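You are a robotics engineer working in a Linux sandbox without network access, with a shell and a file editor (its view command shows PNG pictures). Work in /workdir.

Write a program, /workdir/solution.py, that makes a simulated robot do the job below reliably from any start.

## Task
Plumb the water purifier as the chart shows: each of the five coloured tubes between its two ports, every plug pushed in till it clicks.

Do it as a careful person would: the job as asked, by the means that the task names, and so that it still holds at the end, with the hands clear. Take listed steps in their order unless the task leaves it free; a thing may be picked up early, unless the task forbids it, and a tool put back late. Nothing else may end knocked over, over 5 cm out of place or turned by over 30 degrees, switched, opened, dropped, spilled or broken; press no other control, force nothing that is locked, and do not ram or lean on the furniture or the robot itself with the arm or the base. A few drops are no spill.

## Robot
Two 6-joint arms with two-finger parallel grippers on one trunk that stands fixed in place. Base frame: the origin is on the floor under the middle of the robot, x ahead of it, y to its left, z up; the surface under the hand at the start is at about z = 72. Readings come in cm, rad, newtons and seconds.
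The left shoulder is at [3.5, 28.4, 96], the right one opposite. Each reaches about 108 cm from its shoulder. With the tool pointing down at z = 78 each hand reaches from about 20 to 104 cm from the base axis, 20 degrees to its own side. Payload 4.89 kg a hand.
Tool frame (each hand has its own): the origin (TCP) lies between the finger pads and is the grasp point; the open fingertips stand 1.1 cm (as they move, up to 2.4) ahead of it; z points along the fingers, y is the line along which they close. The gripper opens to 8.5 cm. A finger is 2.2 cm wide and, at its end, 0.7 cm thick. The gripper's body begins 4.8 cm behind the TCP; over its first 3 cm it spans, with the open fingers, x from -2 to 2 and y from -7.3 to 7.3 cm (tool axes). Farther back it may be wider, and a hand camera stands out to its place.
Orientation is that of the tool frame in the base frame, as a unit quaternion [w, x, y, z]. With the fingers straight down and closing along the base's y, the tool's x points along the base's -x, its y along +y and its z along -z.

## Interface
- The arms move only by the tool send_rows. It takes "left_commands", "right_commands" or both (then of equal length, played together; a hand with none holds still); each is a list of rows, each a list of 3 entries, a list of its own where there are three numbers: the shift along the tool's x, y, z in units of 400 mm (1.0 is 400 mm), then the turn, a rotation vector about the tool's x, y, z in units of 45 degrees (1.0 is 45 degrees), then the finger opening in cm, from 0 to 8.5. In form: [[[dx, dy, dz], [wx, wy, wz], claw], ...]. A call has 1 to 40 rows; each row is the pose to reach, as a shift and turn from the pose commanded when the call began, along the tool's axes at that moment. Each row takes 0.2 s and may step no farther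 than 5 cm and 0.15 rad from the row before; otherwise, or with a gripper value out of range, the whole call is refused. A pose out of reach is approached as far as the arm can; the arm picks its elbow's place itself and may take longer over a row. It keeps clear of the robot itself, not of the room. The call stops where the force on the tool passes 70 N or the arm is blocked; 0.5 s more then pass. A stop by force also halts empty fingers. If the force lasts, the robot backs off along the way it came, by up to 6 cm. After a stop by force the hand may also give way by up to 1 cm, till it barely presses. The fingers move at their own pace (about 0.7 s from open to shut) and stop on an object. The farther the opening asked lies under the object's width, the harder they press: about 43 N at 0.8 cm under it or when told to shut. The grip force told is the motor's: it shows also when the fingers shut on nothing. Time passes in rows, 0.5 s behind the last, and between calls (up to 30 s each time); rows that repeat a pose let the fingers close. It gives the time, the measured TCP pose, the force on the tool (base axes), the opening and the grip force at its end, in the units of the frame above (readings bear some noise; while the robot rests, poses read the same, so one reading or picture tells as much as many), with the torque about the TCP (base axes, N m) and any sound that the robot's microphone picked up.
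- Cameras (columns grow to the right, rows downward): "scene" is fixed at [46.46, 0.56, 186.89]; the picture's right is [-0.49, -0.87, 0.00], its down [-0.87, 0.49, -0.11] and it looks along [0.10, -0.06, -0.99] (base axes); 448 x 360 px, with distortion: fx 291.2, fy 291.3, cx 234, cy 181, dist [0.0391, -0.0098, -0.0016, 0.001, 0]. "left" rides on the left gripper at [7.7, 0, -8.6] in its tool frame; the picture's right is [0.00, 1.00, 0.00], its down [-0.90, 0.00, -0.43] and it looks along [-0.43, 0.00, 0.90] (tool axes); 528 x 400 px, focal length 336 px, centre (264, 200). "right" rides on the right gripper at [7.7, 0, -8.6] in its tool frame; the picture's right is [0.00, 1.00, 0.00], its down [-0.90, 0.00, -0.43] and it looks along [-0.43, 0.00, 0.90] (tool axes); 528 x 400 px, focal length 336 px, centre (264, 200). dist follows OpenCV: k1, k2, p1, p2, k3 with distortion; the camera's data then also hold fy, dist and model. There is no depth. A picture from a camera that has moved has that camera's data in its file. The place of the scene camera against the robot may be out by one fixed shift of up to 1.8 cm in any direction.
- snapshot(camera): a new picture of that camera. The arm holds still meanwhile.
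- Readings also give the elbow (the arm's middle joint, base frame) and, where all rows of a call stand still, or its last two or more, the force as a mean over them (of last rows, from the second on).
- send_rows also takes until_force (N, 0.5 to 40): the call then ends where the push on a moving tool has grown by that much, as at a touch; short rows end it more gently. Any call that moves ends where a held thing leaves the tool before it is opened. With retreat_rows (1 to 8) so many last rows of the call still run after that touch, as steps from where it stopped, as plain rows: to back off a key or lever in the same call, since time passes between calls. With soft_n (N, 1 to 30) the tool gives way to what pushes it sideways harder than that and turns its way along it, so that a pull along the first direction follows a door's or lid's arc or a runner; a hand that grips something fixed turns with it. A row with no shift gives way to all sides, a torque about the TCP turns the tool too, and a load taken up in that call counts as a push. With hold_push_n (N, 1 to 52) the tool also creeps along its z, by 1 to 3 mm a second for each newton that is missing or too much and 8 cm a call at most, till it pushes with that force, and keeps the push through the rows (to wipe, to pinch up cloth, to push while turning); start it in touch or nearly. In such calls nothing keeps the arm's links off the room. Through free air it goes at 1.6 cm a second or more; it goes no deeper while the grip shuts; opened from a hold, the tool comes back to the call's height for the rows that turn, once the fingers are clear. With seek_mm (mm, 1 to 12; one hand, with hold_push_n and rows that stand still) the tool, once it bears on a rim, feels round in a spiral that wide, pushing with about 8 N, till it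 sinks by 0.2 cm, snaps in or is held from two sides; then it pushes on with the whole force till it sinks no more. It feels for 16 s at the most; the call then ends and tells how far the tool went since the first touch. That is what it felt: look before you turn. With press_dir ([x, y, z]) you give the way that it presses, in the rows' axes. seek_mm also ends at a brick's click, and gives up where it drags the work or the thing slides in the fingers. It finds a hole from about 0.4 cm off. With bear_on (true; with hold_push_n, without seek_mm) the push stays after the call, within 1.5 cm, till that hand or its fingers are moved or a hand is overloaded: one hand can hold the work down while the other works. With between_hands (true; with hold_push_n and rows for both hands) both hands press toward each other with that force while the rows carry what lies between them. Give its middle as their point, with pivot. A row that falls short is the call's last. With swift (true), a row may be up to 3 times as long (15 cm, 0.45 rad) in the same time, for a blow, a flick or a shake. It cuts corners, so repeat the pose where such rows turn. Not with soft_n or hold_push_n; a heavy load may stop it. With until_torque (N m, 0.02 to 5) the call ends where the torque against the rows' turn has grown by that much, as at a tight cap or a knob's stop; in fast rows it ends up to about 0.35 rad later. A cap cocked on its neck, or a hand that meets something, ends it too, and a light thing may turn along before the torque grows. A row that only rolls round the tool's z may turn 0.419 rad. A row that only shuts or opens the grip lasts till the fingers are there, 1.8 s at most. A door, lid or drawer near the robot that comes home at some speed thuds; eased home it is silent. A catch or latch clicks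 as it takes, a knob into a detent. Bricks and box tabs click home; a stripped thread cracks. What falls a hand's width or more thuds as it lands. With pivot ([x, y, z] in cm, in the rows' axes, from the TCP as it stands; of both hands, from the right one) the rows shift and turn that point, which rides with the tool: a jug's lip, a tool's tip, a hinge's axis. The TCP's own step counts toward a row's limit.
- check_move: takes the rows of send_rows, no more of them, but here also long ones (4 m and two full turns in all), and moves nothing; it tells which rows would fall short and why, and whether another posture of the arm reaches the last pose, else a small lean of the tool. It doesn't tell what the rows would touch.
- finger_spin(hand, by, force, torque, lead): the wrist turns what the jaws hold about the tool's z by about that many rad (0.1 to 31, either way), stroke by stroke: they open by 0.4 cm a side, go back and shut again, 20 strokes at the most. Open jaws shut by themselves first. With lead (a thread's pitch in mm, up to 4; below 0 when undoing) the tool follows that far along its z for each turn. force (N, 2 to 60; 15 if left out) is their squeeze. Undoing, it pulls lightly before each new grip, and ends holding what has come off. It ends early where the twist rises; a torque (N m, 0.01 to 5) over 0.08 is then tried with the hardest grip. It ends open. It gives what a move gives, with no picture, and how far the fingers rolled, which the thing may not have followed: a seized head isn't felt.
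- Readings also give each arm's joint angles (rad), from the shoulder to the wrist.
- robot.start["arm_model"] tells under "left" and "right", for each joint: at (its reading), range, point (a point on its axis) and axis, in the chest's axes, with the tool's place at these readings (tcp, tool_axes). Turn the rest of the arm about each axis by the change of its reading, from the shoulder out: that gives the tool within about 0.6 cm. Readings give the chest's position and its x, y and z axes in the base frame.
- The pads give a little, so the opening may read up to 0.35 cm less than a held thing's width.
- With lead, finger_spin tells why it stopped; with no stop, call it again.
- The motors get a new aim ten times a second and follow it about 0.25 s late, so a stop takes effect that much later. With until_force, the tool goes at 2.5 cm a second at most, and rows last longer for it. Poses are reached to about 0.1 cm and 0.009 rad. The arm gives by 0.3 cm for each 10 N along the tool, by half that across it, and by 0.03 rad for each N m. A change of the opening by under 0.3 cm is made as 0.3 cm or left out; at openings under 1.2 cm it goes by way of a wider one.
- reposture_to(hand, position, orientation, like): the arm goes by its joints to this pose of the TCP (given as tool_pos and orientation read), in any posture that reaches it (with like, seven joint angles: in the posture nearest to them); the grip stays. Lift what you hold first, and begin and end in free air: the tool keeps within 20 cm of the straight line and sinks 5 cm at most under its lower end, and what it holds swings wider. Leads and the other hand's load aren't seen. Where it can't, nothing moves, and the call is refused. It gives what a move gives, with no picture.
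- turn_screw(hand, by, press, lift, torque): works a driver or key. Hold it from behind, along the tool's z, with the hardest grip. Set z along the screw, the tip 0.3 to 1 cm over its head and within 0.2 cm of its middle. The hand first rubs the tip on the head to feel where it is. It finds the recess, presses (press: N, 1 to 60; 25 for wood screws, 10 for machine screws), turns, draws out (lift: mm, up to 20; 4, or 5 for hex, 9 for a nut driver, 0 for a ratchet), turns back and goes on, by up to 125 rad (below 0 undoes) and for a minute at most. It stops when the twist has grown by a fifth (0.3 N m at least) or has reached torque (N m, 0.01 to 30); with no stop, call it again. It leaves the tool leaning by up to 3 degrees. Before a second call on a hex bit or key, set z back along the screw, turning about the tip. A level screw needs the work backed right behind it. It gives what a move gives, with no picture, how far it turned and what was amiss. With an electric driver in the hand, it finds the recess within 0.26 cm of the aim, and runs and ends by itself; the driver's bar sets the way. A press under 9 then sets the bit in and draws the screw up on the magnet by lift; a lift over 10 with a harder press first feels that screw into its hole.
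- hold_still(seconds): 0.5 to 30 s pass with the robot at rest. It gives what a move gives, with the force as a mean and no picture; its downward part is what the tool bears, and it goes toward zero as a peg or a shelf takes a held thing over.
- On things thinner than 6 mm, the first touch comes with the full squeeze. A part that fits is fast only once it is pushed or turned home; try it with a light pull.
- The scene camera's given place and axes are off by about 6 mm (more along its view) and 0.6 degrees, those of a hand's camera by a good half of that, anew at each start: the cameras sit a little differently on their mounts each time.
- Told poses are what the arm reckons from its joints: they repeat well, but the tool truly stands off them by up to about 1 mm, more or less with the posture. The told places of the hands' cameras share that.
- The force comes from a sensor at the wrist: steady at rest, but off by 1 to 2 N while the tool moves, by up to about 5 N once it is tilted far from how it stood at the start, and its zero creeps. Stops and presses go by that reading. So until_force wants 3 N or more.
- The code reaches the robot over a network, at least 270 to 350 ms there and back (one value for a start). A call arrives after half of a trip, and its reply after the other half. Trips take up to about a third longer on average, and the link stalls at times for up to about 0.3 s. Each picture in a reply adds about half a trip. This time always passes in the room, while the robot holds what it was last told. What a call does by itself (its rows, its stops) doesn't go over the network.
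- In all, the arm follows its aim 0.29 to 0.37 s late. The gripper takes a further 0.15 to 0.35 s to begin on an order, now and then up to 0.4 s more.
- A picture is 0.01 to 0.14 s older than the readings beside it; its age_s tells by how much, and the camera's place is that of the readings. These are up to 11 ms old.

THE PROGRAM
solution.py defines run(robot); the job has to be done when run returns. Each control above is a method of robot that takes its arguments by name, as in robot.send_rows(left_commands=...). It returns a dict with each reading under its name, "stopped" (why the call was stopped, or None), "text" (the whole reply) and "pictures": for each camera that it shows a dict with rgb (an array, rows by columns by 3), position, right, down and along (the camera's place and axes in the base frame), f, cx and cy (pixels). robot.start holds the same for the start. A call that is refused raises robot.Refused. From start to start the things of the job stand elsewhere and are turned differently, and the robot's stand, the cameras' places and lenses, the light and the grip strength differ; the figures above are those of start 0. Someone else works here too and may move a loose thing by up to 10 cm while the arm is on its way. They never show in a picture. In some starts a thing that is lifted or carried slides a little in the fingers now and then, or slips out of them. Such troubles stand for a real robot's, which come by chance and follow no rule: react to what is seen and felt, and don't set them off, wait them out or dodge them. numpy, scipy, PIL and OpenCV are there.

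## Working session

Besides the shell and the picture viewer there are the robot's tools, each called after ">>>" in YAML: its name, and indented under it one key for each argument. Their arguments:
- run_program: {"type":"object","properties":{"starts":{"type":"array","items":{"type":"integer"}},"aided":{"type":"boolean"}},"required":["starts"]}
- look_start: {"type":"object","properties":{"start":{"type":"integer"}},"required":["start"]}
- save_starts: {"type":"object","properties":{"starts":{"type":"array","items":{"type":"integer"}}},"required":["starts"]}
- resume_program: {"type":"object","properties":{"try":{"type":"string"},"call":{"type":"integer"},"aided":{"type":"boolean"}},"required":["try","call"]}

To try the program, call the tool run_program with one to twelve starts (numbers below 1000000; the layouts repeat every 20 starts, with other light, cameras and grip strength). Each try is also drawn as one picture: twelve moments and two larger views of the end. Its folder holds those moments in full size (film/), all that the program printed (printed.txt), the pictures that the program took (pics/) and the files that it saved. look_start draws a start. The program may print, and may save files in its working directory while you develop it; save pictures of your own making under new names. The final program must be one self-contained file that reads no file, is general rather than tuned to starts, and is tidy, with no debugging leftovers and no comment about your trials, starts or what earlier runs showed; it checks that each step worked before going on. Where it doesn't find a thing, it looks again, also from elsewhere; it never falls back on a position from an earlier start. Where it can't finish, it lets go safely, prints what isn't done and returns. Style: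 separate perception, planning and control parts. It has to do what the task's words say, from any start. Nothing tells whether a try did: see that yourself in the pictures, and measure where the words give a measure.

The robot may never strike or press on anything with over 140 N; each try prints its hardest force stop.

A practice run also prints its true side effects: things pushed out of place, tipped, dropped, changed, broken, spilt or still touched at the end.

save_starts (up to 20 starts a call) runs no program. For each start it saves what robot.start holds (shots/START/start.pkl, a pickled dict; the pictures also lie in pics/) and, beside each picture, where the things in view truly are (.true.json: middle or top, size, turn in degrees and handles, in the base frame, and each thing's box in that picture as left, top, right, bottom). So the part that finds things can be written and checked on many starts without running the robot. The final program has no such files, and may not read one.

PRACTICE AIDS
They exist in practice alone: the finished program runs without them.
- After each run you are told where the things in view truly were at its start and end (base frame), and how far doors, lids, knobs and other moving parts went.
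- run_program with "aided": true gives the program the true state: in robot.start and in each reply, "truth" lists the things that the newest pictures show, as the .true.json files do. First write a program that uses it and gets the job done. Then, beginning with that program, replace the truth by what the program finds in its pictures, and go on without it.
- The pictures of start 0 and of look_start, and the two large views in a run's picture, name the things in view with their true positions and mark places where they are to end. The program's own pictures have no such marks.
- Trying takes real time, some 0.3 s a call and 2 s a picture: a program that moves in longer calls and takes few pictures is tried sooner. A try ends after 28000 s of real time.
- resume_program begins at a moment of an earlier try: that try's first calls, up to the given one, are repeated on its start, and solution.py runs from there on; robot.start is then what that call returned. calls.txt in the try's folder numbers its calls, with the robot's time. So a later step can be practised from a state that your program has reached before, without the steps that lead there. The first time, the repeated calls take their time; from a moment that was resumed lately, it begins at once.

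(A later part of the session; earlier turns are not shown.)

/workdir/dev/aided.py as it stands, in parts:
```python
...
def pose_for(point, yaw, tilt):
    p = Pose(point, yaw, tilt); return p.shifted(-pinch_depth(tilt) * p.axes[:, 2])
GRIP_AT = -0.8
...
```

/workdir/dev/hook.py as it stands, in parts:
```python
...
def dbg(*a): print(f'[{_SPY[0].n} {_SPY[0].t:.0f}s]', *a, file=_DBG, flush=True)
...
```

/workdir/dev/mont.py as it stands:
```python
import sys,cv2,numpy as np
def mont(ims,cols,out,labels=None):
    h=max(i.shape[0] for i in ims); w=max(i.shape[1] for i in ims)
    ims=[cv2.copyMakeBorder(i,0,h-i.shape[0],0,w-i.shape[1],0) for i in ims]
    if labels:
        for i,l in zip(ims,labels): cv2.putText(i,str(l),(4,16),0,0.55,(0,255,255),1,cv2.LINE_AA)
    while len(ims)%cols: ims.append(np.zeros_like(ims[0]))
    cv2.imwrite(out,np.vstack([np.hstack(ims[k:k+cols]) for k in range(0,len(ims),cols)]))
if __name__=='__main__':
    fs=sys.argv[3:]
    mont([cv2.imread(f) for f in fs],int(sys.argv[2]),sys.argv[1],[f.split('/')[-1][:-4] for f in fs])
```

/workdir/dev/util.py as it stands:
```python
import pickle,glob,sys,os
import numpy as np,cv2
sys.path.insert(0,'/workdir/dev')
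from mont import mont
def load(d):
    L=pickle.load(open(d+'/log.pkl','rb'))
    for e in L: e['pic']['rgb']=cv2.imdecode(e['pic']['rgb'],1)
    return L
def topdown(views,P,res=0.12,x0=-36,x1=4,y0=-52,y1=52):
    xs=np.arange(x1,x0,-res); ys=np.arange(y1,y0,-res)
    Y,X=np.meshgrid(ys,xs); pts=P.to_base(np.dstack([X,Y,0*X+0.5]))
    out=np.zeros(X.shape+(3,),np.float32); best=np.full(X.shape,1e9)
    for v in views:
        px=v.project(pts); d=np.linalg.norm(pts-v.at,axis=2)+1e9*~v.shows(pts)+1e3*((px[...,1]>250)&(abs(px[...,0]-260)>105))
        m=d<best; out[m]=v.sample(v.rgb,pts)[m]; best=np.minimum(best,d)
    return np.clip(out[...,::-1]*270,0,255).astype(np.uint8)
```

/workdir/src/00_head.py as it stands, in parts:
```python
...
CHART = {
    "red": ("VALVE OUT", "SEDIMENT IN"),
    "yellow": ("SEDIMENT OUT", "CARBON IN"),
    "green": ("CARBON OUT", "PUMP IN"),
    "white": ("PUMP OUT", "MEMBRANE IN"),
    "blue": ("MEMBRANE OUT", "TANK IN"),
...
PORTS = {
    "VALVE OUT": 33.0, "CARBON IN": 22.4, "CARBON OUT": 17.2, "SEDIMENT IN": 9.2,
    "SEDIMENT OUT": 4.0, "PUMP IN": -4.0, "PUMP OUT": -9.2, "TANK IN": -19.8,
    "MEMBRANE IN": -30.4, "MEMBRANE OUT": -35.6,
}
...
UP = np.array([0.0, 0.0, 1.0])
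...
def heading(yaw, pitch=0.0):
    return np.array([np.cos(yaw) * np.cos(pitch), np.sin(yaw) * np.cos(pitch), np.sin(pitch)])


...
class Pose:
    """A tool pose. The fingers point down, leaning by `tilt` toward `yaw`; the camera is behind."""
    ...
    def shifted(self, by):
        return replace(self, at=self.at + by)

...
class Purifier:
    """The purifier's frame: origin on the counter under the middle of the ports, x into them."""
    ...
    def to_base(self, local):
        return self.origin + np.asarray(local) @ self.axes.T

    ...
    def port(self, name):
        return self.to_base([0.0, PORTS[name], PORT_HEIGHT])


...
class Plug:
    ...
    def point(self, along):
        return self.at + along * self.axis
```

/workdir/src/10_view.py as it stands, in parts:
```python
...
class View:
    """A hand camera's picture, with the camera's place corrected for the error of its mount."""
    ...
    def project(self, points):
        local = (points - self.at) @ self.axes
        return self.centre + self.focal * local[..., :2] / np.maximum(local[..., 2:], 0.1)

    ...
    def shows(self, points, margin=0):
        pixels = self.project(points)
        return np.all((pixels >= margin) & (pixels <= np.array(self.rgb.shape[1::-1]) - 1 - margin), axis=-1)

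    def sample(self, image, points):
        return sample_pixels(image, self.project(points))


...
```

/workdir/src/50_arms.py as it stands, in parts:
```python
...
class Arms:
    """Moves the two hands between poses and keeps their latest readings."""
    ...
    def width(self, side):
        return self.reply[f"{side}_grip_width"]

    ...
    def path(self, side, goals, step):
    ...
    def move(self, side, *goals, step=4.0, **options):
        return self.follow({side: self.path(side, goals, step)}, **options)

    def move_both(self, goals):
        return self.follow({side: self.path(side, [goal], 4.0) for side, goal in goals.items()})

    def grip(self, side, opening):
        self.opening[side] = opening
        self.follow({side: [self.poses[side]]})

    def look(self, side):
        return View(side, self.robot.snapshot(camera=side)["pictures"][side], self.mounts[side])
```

View /workdir/v/m.png

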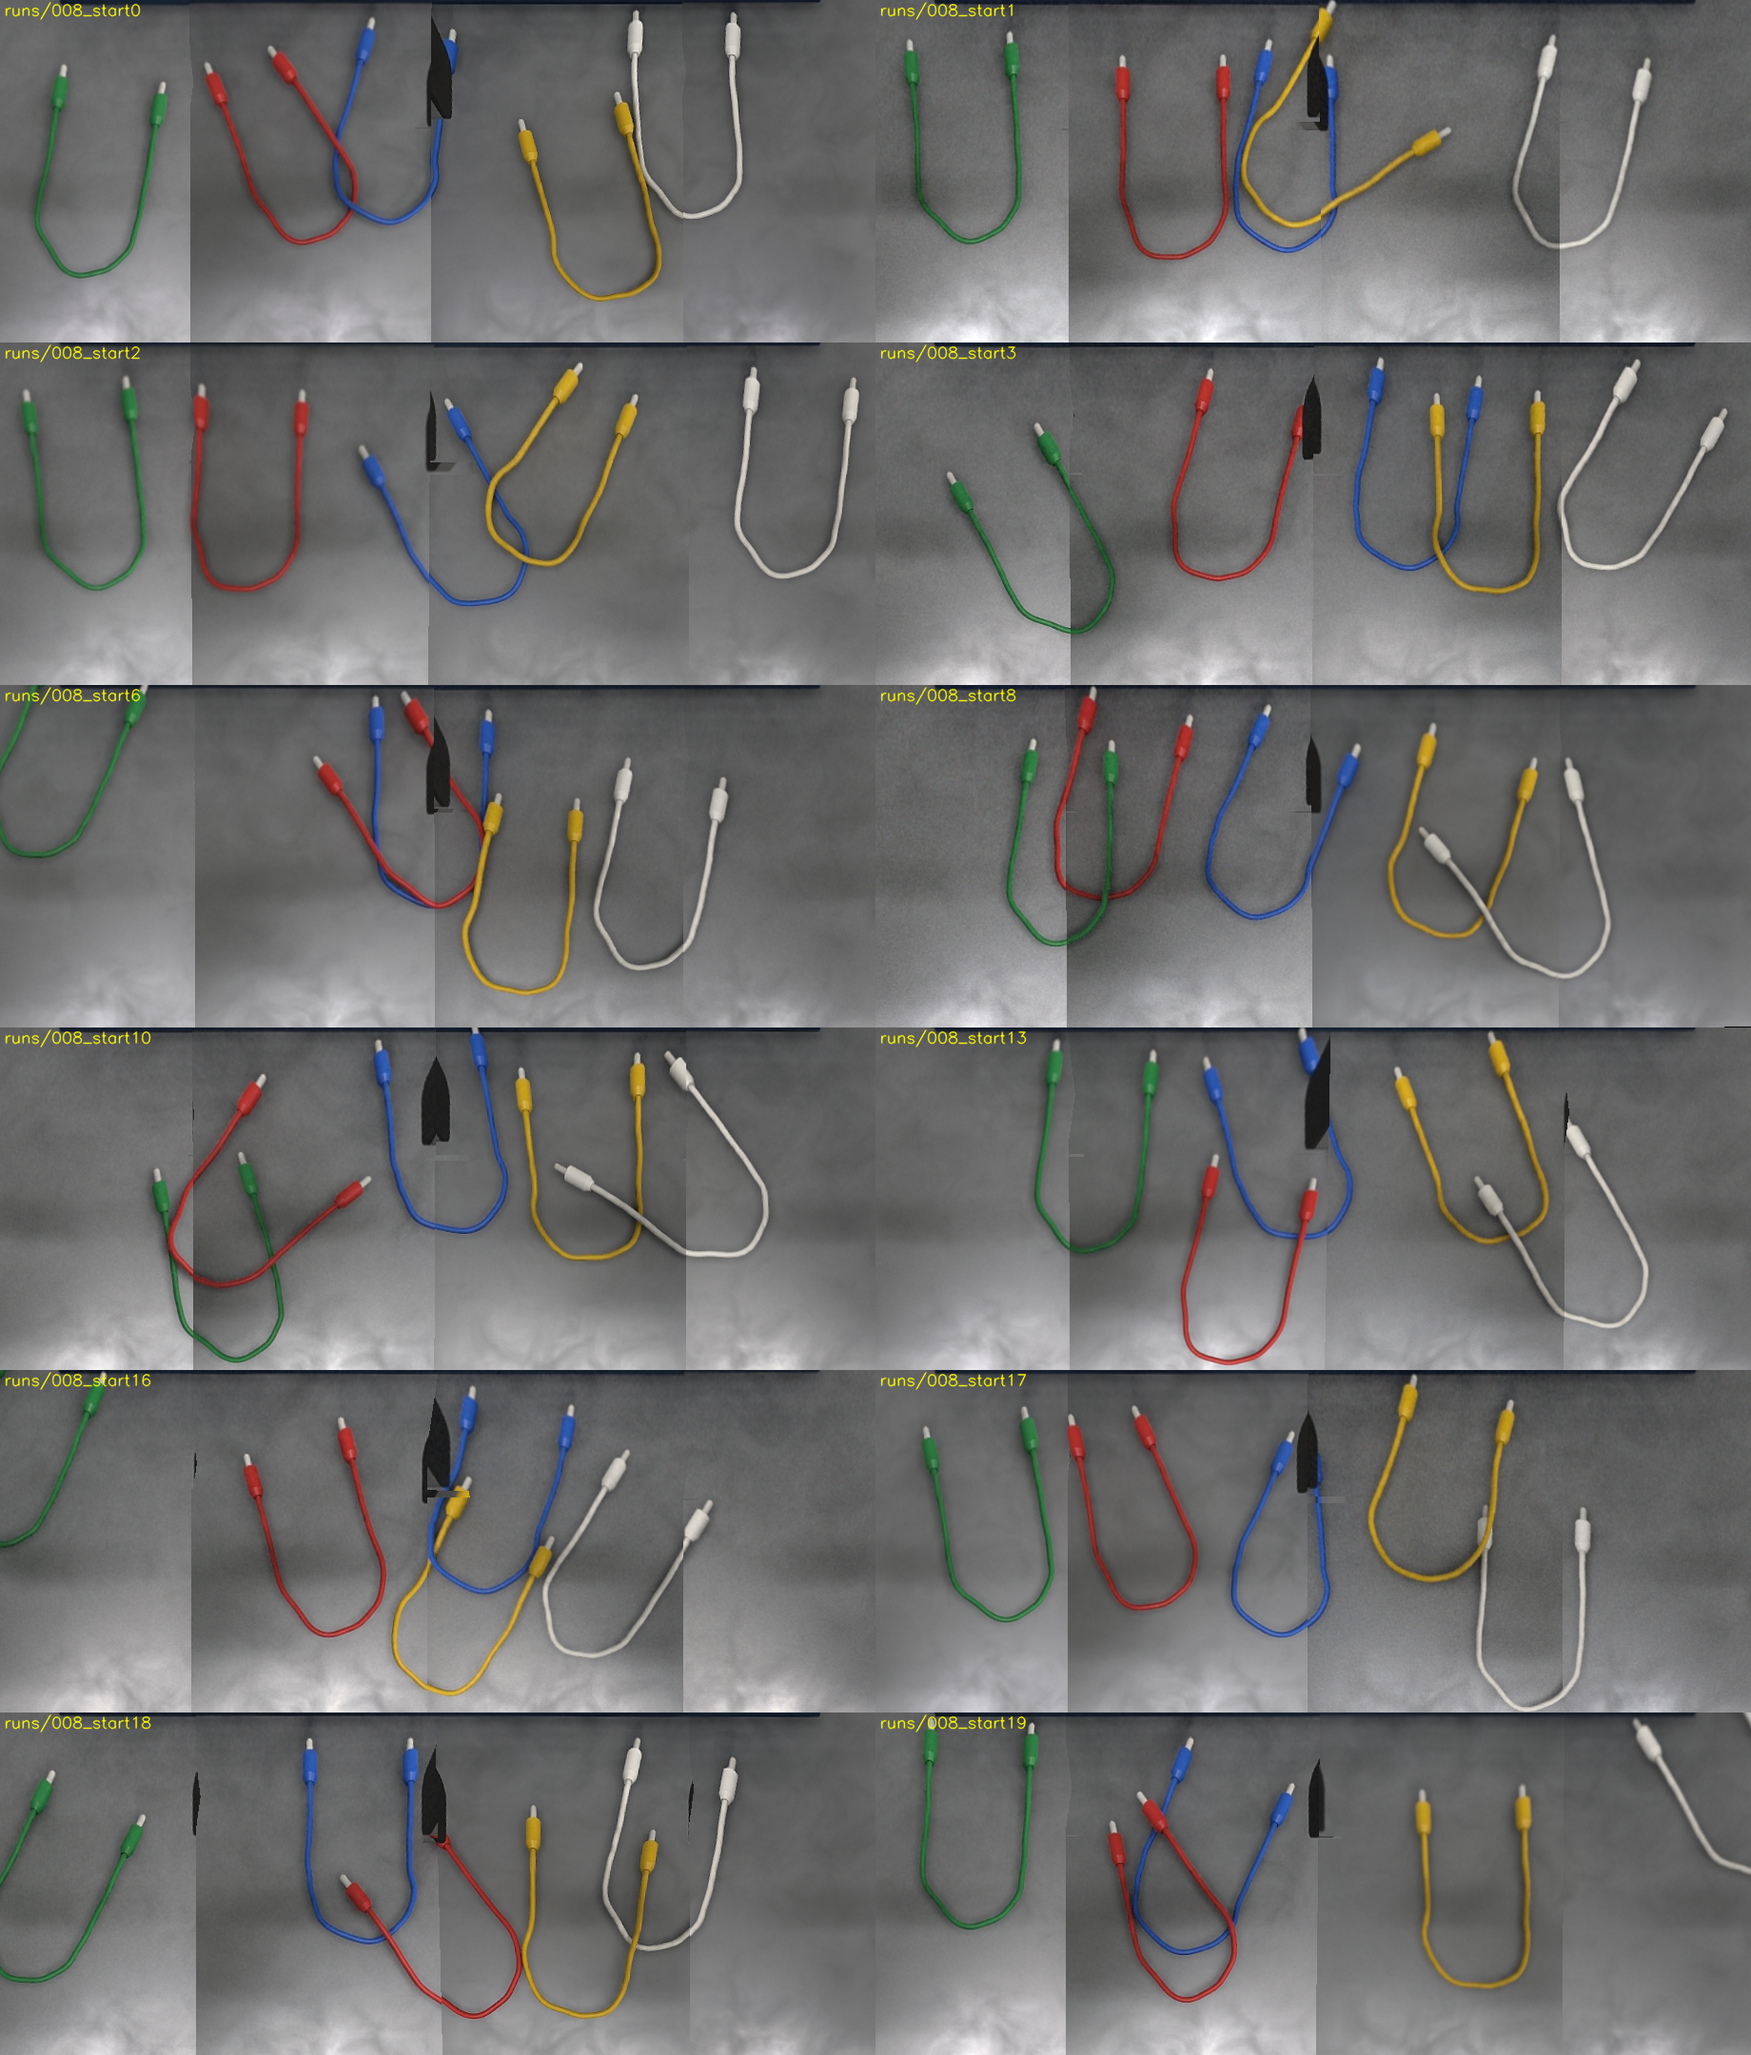

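```bash
cd /workdir; cat > dev/e6.py <<'E'
def run(robot):
    A = Arms(robot)
    def scene(): robot.snapshot(camera='scene')
    def T(c): return [(t['centre'], t.get('yaw', -90) + 90, t.get('tilt')) for t in robot.truth if c in t['name'] and 'plug' in t['name']]
    def take_plug(side, at, yaw):
        pl = Plug('', np.array(at), np.radians(yaw))
        g = pose_for(pl.point(GRIP_AT), pl.yaw, 0.17)
        A.opening[side] = 2.4
        A.move(side, g.shifted(10 * UP), g.shifted(2 * UP)); A.move(side, g, step=1); A.grip(side, 0)
        return g
    def take_tube(side, at, yaw):
        g = Pose(np.array([*at, 74.47]), np.radians(yaw), 0)
        A.opening[side] = 2.4
        A.move(side, g.shifted(10 * UP), g.shifted(2 * UP)); A.move(side, g, step=1); A.grip(side, 0); dbg('tube', A.width(side))
        return g
    if robot.start['pictures']['scene']['position'][1] < -50:
        A.move_both({'left': Pose(np.array([45, 50, 105.]))})
        g = take_plug('right', [63, -42, 72.75], 6)
        for h in (8, 16, 26):
            A.move('right', g.shifted(h * UP), step=2); scene(); dbg(h, T('white'))
        A.move('right', g.shifted([-5, -3, 14]), step=2); scene(); dbg(T('white'))
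        A.move('right', g.shifted([-5, -12, 0.2]), step=2); A.grip('right', 2.5); A.move('right', A.poses['right'].shifted(15 * UP)); scene(); dbg(T('white'))
        co = np.array([t for t in robot.truth if t['name'] == 'yellow tube'][0]['corners']); dbg(co)
        g = take_tube('right', [53.9, -18.6], -90)
        for h in (8, 16, 24):
            A.move('right', g.shifted(h * UP), step=2); scene(); dbg(h, T('yellow'))
        A.move('right', g.shifted([-15, -8, 14]), step=2); scene(); dbg(T('yellow'))
        A.move('right', g.shifted([-21, -8, 0.2]), step=2); A.grip('right', 2.5); A.move('right', A.poses['right'].shifted(15 * UP)); scene(); dbg(T('yellow'))
    else:
        A.move_both({'right': Pose(np.array([50, -22, 92.]), np.radians(90), 0.6), 'left': Pose(np.array([55, 25, 100.]))})
        g = take_plug('left', [67.5, 11.7, 72.8], 35)
        for h in (6, 12, 18, 26, 34):
            A.move('left', g.shifted([-h / 3, h / 5, h]), step=2); scene(); A.look('right'); dbg(h, T('red'), T('blue'))
        A.move('left', g.shifted([-18, 10, 14]), g.shifted([-18, 0, 0.2]), step=2); A.grip('left', 2.5); A.move('left', A.poses['left'].shifted([0, 20, 20])); scene(); dbg(T('red'), T('blue'))
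E
cat src/00_head.py src/10_view.py src/30_reach.py src/50_arms.py dev/aided.py dev/e6.py dev/hook.py > solution.py
python3 - <<'E'
import pickle,numpy as np,cv2,json
import sys; sys.path.insert(0,'dev')
from mont import mont
print([t for t in json.load(open('shots/4/pics/000_scene.true.json'))['things'] if t['name'] in('yellow tube','white plug')])
ims=[]
for s,(px,py) in [(0,(74.5,-5)),(1,(89.5,5)),(2,(79.5,-10)),(13,(89.5,-5))]:
    p=pickle.load(open(f'shots/{s}/start.pkl','rb'))['pictures']['scene']
    Y,X=np.meshgrid(np.arange(90,-90,-.25),np.arange(20,-60,-.25))
    P=np.dstack([X+px,Y+py,0*X+72])-p['position']; c=P@np.array([p['right'],p['down'],p['along']]).T
    q=c[...,:2]/c[...,2:]; r2=(q**2).sum(2,keepdims=True); q=q*(1+p['dist'][0]*r2+p['dist'][1]*r2**2)
    im=cv2.remap(p['rgb'][...,::-1].copy(),(q*p['f']+[p['cx'],p['cy']]).astype(np.float32),None,1)
    im[::40,::4]=(0,255,255); im[::4,::40]=(0,255,255); ims.append(im)
mont(ims,2,'v/m2.png')
E
```

```text
[{'name': 'yellow tube', 'centre': [59.3, -18.4, 72.4], 'corners': [[53.3, -22.3, 72.3], [68.3, -23.8, 72.7], [68.8, -13.6, 72.7], [53.9, -14.4, 72.3]], 'top_z': 72.8, 'box': [166, 214, 238, 242]}, {'name': 'white plug', 'centre': [62.2, -32.1, 72.7], 'size': [1.5, 1.5, 4.5], 'yaw': -84.0, 'tilt': 90, 'foot_top_z': [72.0, 73.5], 'box': [217, 246, 236, 256]}, {'name': 'white plug', 'centre': [63.3, -42.4, 72.7], 'size': [1.5, 1.5, 4.5], 'yaw': -84.0, 'tilt': 90, 'foot_top_z': [72.0, 73.5], 'box': [240, 269, 261, 280]}]
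```

View /workdir/v/m2.png

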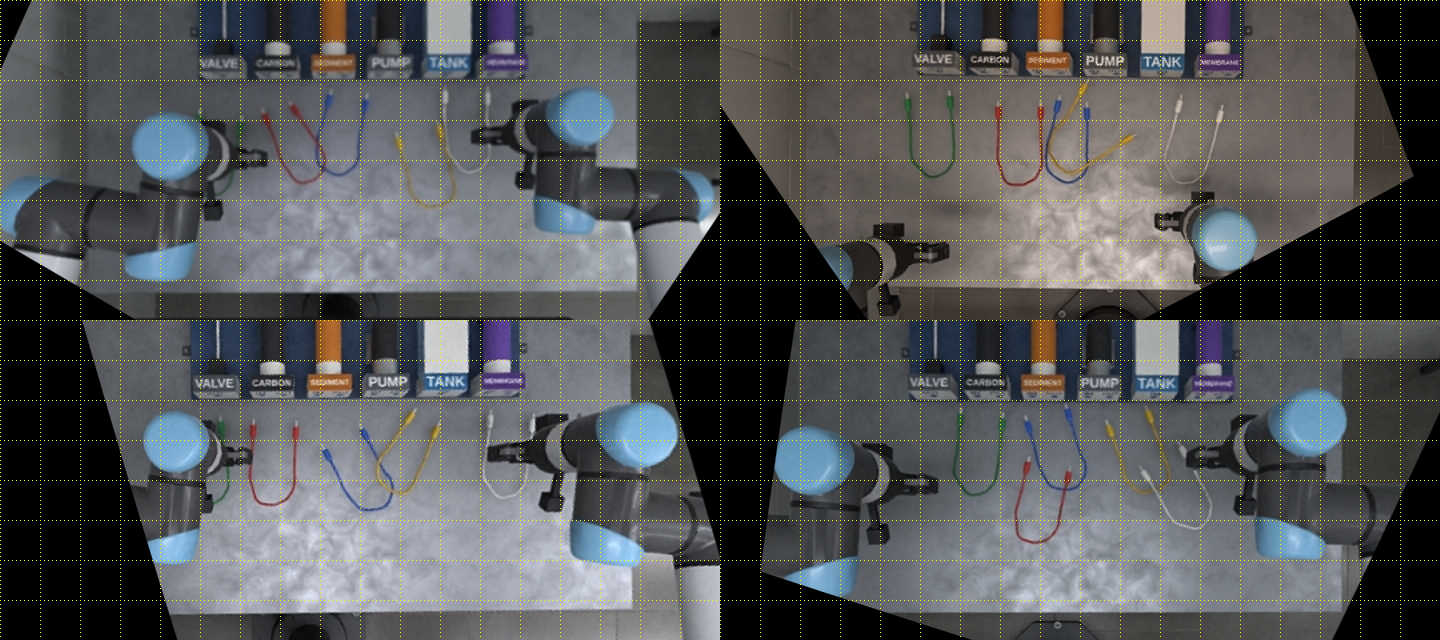

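```bash
cd /workdir; sed -i 's/\[53.9, -18.6\]/[52.4, -18.4]/; s/\[63, -42, 72.75\]/[63.3, -42.4, 72.75]/' dev/e6.py; python3 - <<'E'
s=open('dev/e6.py').read()
s=s.replace("74.47]), np.radians(yaw), 0)\n        A.opening[side] = 2.4","74.47]), np.radians(yaw), 0)\n        A.opening[side] = 3.5")
open('dev/e6.py','w').write(s)
E
cat src/00_head.py src/10_view.py src/30_reach.py src/50_arms.py dev/aided.py dev/e6.py dev/hook.py > solution.py
```

```text
(no output)
```

>>> run_program:
  starts: [4,0]
  aided: true

```text
start 4: the program ran to its end; ended at 51 s after 31 calls; force stops 0; side effects: none; picture: runs/009_start4/film.png
truly, at the start (base frame, cm): red tube middle [50.6, 9.7, 72.5]; red plug middle [61.8, 13.4, 72.7], turned -95.0 degrees; red plug middle [61.6, 8.1, 72.8], turned -73.0 degrees; yellow tube middle [59.3, -18.4, 72.4]; yellow plug middle [70.8, -13.6, 72.7], turned -91.0 degrees; yellow plug middle [70.3, -23.9, 72.7], turned -92.0 degrees; green tube middle [57.1, 32.7, 72.4]; green plug middle [69.4, 33.8, 72.7], turned -110.0 degrees; green plug middle [65.9, 24.0, 72.7], turned -110.0 degrees; white tube middle [51.6, -38.5, 72.4]; white plug middle [62.2, -32.1, 72.7], turned -84.0 degrees; white plug middle [63.3, -42.4, 72.7], turned -84.0 degrees; blue tube middle [54.2, 0.1, 72.7]; blue plug middle [65.4, -3.3, 72.7], turned -133.0 degrees; blue plug middle [61.1, -9.8, 72.7], turned -122.0 degrees
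truly, at the end (base frame, cm): red tube middle [50.6, 9.7, 72.5]; red plug middle [61.8, 13.4, 72.7], turned -95.0 degrees; red plug middle [61.6, 8.1, 72.8], turned -73.0 degrees; yellow tube middle [38.1, -24.7, 72.4]; yellow plug middle [48.3, -16.5, 72.8], turned -73.0 degrees; yellow plug middle [49.6, -27.2, 72.8], turned -73.0 degrees; green tube middle [57.1, 32.7, 72.4]; green plug middle [69.4, 33.8, 72.7], turned -110.0 degrees; green plug middle [65.9, 24.0, 72.7], turned -110.0 degrees; white tube middle [47.1, -46.9, 72.4]; white plug middle [57.1, -36.4, 72.7], turned -64.0 degrees; white plug middle [58.5, -54.5, 72.7], turned -96.0 degrees; blue tube middle [54.2, 0.1, 72.7]; blue plug middle [65.4, -3.3, 72.7], turned -133.0 degrees; blue plug middle [61.1, -9.8, 72.7], turned -122.0 degrees
real 95 s, cpu 1 s

start 0: the program ran to its end; ended at 36 s after 23 calls; force stops 0; side effects: none; picture: runs/009_start0/film.png
truly, at the start (base frame, cm): red tube middle [56.4, 10.2, 72.6]; red plug middle [65.4, 18.6, 72.7], turned -69.0 degrees; red plug middle [67.5, 11.7, 72.8], turned -55.0 degrees; yellow tube middle [50.1, -22.0, 72.4]; yellow plug middle [59.6, -14.0, 72.7], turned -74.0 degrees; yellow plug middle [62.4, -24.0, 72.7], turned -74.0 degrees; green tube middle [53.3, 31.8, 72.4]; green plug middle [65.3, 34.9, 72.7], turned -100.0 degrees; green plug middle [63.5, 24.7, 72.7], turned -100.0 degrees; white tube middle [59.3, -31.0, 72.4]; white plug middle [70.8, -25.3, 72.7], turned -92.0 degrees; white plug middle [70.4, -35.7, 72.7], turned -92.0 degrees; blue tube middle [58.4, 0.7, 72.6]; blue plug middle [70.0, 2.9, 72.7], turned -105.0 degrees; blue plug middle [68.9, -6.0, 72.7], turned -100.0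 degrees
truly, at the end (base frame, cm): red tube middle [37.7, 13.1, 72.4]; red plug middle [45.6, 24.0, 72.8], turned -58.0 degrees; red plug middle [49.9, 11.7, 72.8], turned -68.0 degrees; yellow tube middle [50.1, -22.0, 72.4]; yellow plug middle [59.6, -14.0, 72.7], turned -74.0 degrees; yellow plug middle [62.4, -24.0, 72.7], turned -74.0 degrees; green tube middle [53.3, 31.8, 72.4]; green plug middle [65.3, 34.9, 72.7], turned -100.0 degrees; green plug middle [63.5, 24.7, 72.7], turned -100.0 degrees; white tube middle [59.3, -31.0, 72.4]; white plug middle [70.8, -25.3, 72.7], turned -92.0 degrees; white plug middle [70.4, -35.7, 72.7], turned -92.0 degrees; blue tube middle [52.5, 10.8, 72.4]; blue plug middle [64.1, 8.6, 72.8], turned -127.0 degrees; blue plug middle [59.8, 0.9, 72.8], turned -121.0 degrees
real 67 s, cpu 1 s
```

```bash
cd /workdir; cat runs/009*/dbg.txt | cut -c1-200; python3 dev/mont.py v/m.png 4 $(ls runs/009_start4/pics/*.png | grep -v 000_) $(ls runs/009_start0/pics/*scene.png | grep -v 000_)
```

```text
[7 12s] 6 [([65.3, 18.7, 72.8], 21.0, 90), ([65.5, 12.8, 78.8], 35.0, 85)] [([69.9, 2.8, 72.8], -17.0, 85), ([68.7, -6.1, 72.8], -11.0, 90)]
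[10 15s] 12 [([64.7, 19.8, 72.8], 22.0, 88), ([63.5, 14.1, 84.8], 35.0, 85)] [([69.2, 3.1, 72.9], -26.0, 72), ([66.8, -5.6, 72.8], -17.0, 90)]
[13 18s] 18 [([63.4, 21.2, 72.8], 228.0, 90), ([61.5, 15.3, 90.8], 35.0, 85)] [([68.8, 3.6, 72.8], -25.0, 83), ([66.2, -5.1, 72.8], -18.0, 90)]
[16 21s] 26 [([60.0, 21.2, 73.0], 182.0, 68), ([58.9, 16.9, 98.8], 35.0, 85)] [([66.5, 4.6, 73.3], -56.0, 58), ([63.2, -3.0, 72.8], -29.0, 90)]
[19 24s] 34 [([38.2, 15.9, 76.9], 167.0, 24), ([56.2, 18.5, 106.8], 35.0, 85)] [([64.1, 8.6, 72.8], -37.0, 90), ([59.8, 0.9, 72.8], -31.0, 90)]
[23 35s] [([45.6, 24.0, 72.8], 32.0, 90), ([49.9, 11.7, 72.8], 22.0, 88)] [([64.1, 8.6, 72.8], -37.0, 90), ([59.8, 0.9, 72.8], -31.0, 90)]
[6 11s] 8 [([62.1, -31.7, 72.7], 9.0, 90), ([63.2, -42.4, 80.7], 6.0, 90)]
[8 13s] 16 [([62.1, -31.4, 72.8], 37.0, 81), ([63.2, -42.4, 88.7], 6.0, 90)]
[10 16s] 26 [([59.1, -33.1, 73.5], 93.0, 52), ([63.3, -42.4, 98.7], 6.0, 90)]
[12 18s] [([57.7, -33.8, 72.8], 26.0, 89), ([58.3, -45.4, 86.7], 6.0, 90)]
[16 25s] [([57.1, -36.4, 72.7], 26.0, 90), ([58.5, -54.5, 72.7], -6.0, 90)]
[16 25s] [[ 53.3 -22.3  72.3]
 [ 68.3 -23.8  72.7]
 [ 68.8 -13.6  72.7]
 [ 53.9 -14.4  72.3]]
[19 33s] tube 0.51
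[21 35s] 8 [([68.5, -13.1, 72.9], -2.0, 71), ([68.8, -23.9, 72.9], -2.0, 72)]
[23 38s] 16 [([62.7, -12.3, 73.8], 1.0, 38), ([63.3, -23.6, 73.8], -2.0, 40)]
[25 40s] 24 [([54.1, -12.8, 78.5], -2.0, 5), ([49.7, -22.7, 78.1], -1.0, 12)]
[27 44s] [([48.3, -15.9, 73.6], 14.0, 48), ([49.3, -25.8, 73.5], 16.0, 53)]
[31 50s] [([48.3, -16.5, 72.8], 17.0, 90), ([49.6, -27.2, 72.8], 17.0, 90)]
```

View /workdir/v/m.png

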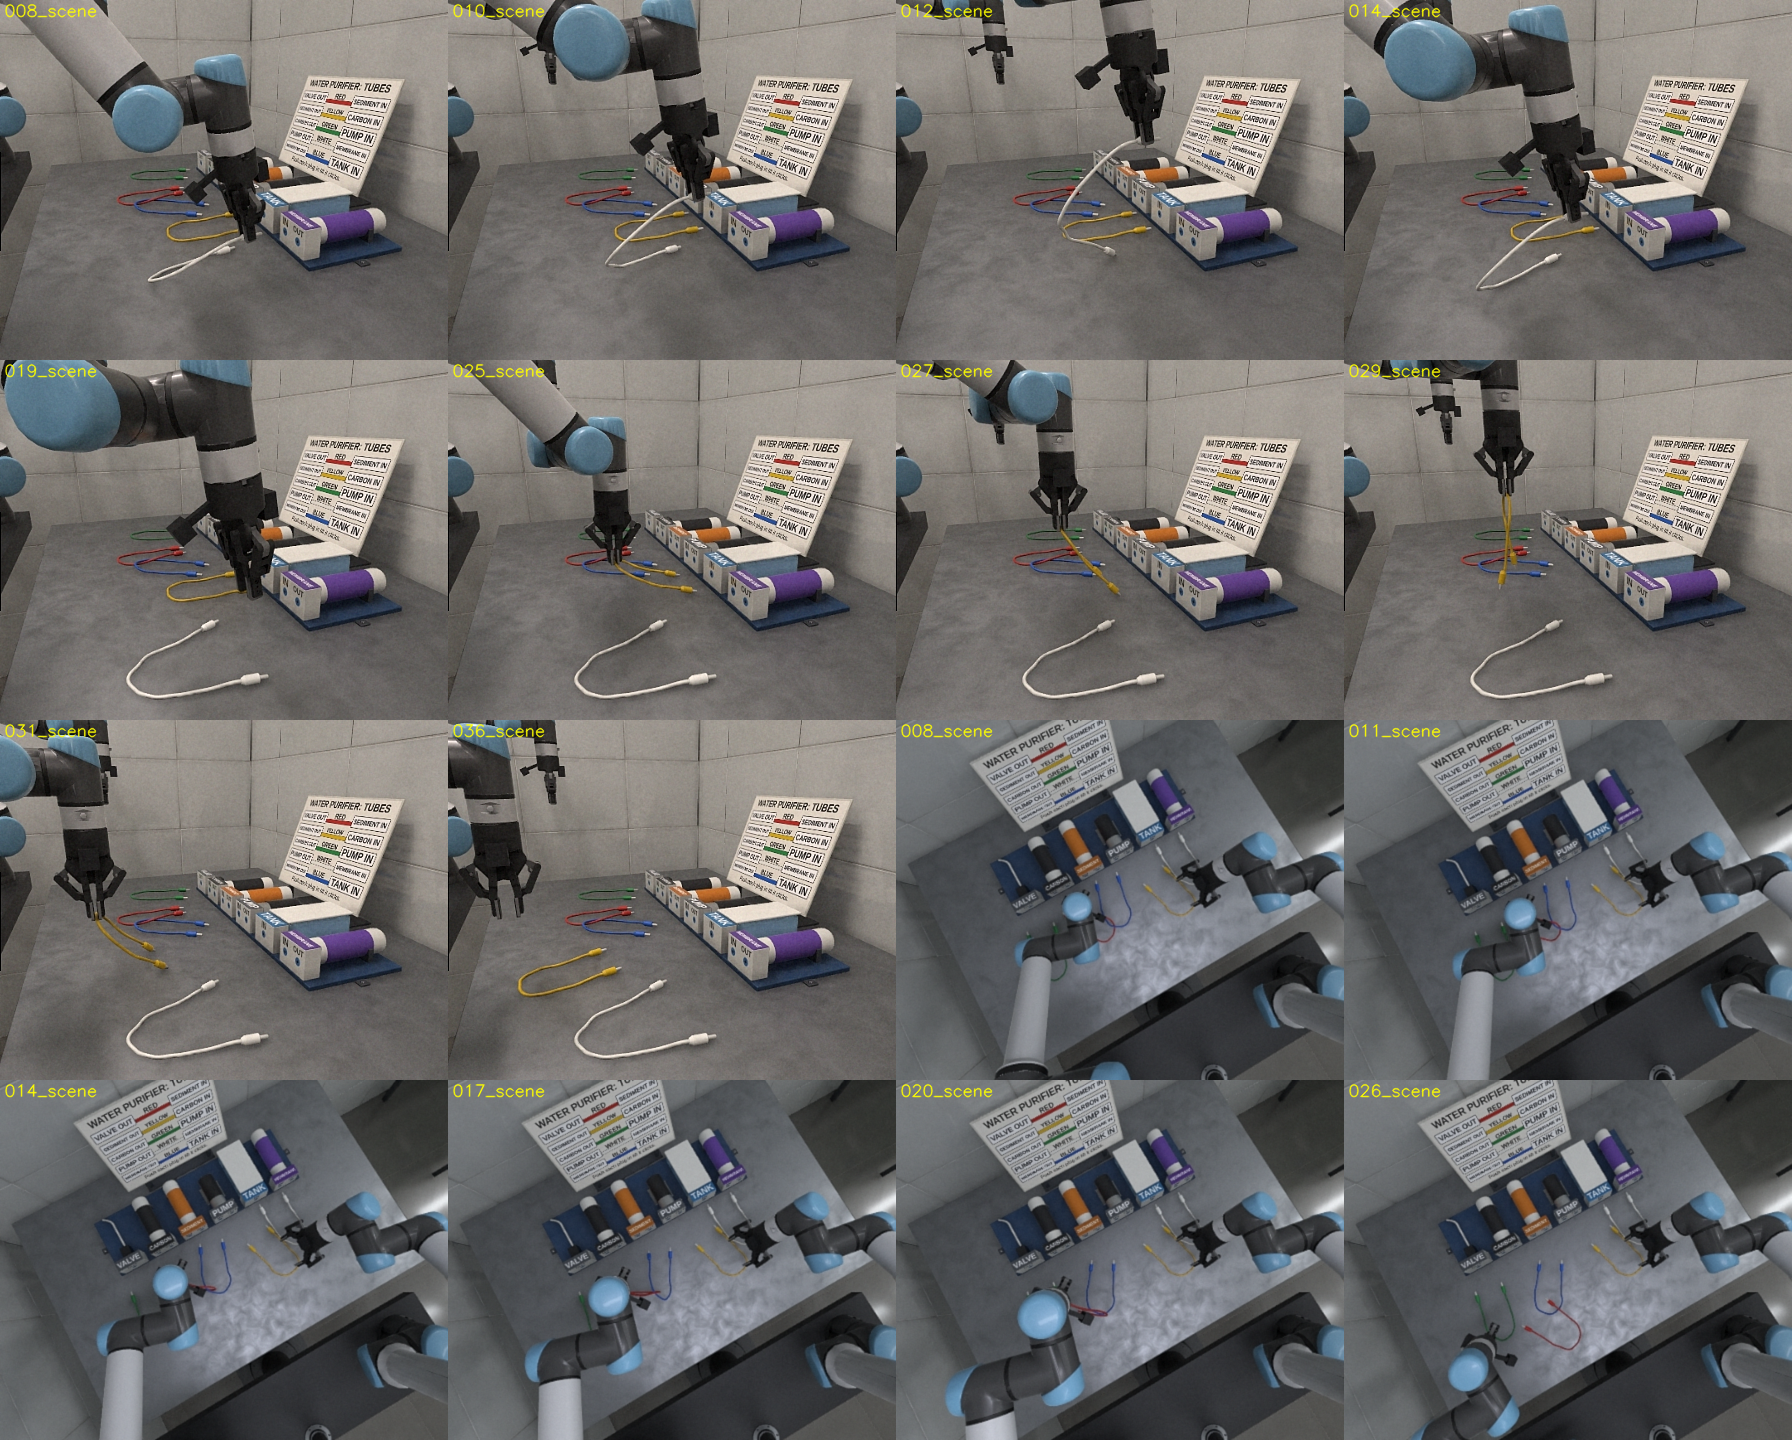

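```bash
cd /workdir; cat > dev/col.py <<'E'
import sys; sys.path.insert(0,'dev')
from util import *
exec(open('src/00_head.py').read()+open('src/10_view.py').read())
np.set_printoptions(precision=2,suppress=True,linewidth=160)
S={c:[] for c in list(CHART)+['stem','plate','ring']}
for d in sorted(glob.glob('runs/008*')):
    for e in load(d):
        if 'mosaic' not in e['tag']: continue
        v=View(e['side'],e['pic'],e['mounts'][e['side']]); P=Purifier(*e['purifier'])
        def add(k,p):
            px=v.project(p)
            if v.shows(p,10) and (px[1]<250 or abs(px[0]-260)<100): S[k].append(v.sample(v.rgb,p[None,None])[0,0])
        for t in e['truth']:
            if 'plug' in t['name'] and t['centre'][0]<P.origin[0]-3:
                a=heading(np.radians(t['yaw']+90)); add(t['name'].split()[0],t['centre']-0.3*a); add('stem',t['centre']+1.7*a)
        for y in (-20,0,20): add('plate',P.to_base([-0.7,y,0.6]))
        for n in PORTS: add('ring',P.port(n)+[0,.6,0])
for k,s in S.items():
    s=np.array(s); a=s[:,0]-(s[:,1]+s[:,2])/2; b=(s[:,1]-s[:,2])*.866
    print(k,len(s),np.median(s,0),'hue',np.percentile(np.degrees(np.arctan2(b,a)),[3,50,97]),'chroma',np.percentile(np.hypot(a,b),[3,50,97]),'sat',np.percentile(np.hypot(a,b)/s.max(1),[3,50,97]),'lum',np.percentile(s.mean(1),[3,50,97]))
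E
python3 dev/col.py
```

```text
red 65 [0.62 0.18 0.17] hue [1.13 1.7  2.27] chroma [0.38 0.44 0.5 ] sat [0.64 0.72 0.75] lum [0.28 0.32 0.37]
yellow 68 [0.69 0.55 0.11] hue [45.66 46.87 47.88] chroma [0.44 0.51 0.58] sat [0.66 0.75 0.79] lum [0.38 0.45 0.52]
green 44 [0.16 0.43 0.23] hue [131.69 133.52 135.1 ] chroma [0.18 0.23 0.27] sat [0.49 0.55 0.58] lum [0.21 0.27 0.31]
white 53 [0.72 0.71 0.68] hue [31.37 41.93 52.59] chroma [0.03 0.04 0.1 ] sat [0.04 0.05 0.2 ] lum [0.52 0.7  0.78]
blue 62 [0.16 0.32 0.62] hue [-139.85 -138.78 -136.94] chroma [0.34 0.39 0.43] sat [0.57 0.65 0.67] lum [0.32 0.37 0.39]
stem 285 [0.65 0.64 0.61] hue [24.35 40.91 60.42] chroma [0.02 0.03 0.05] sat [0.03 0.05 0.07] lum [0.49 0.64 0.73]
plate 61 [0.27 0.27 0.28] hue [-170.83 -124.47  166.01] chroma [0.   0.01 0.02] sat [0.01 0.03 0.07] lum [0.23 0.28 0.34]
ring 213 [0.16 0.26 0.38] hue [-148.97 -146.72 -143.68] chroma [0.14 0.19 0.23] sat [0.38 0.51 0.57] lum [0.24 0.27 0.3 ]
```

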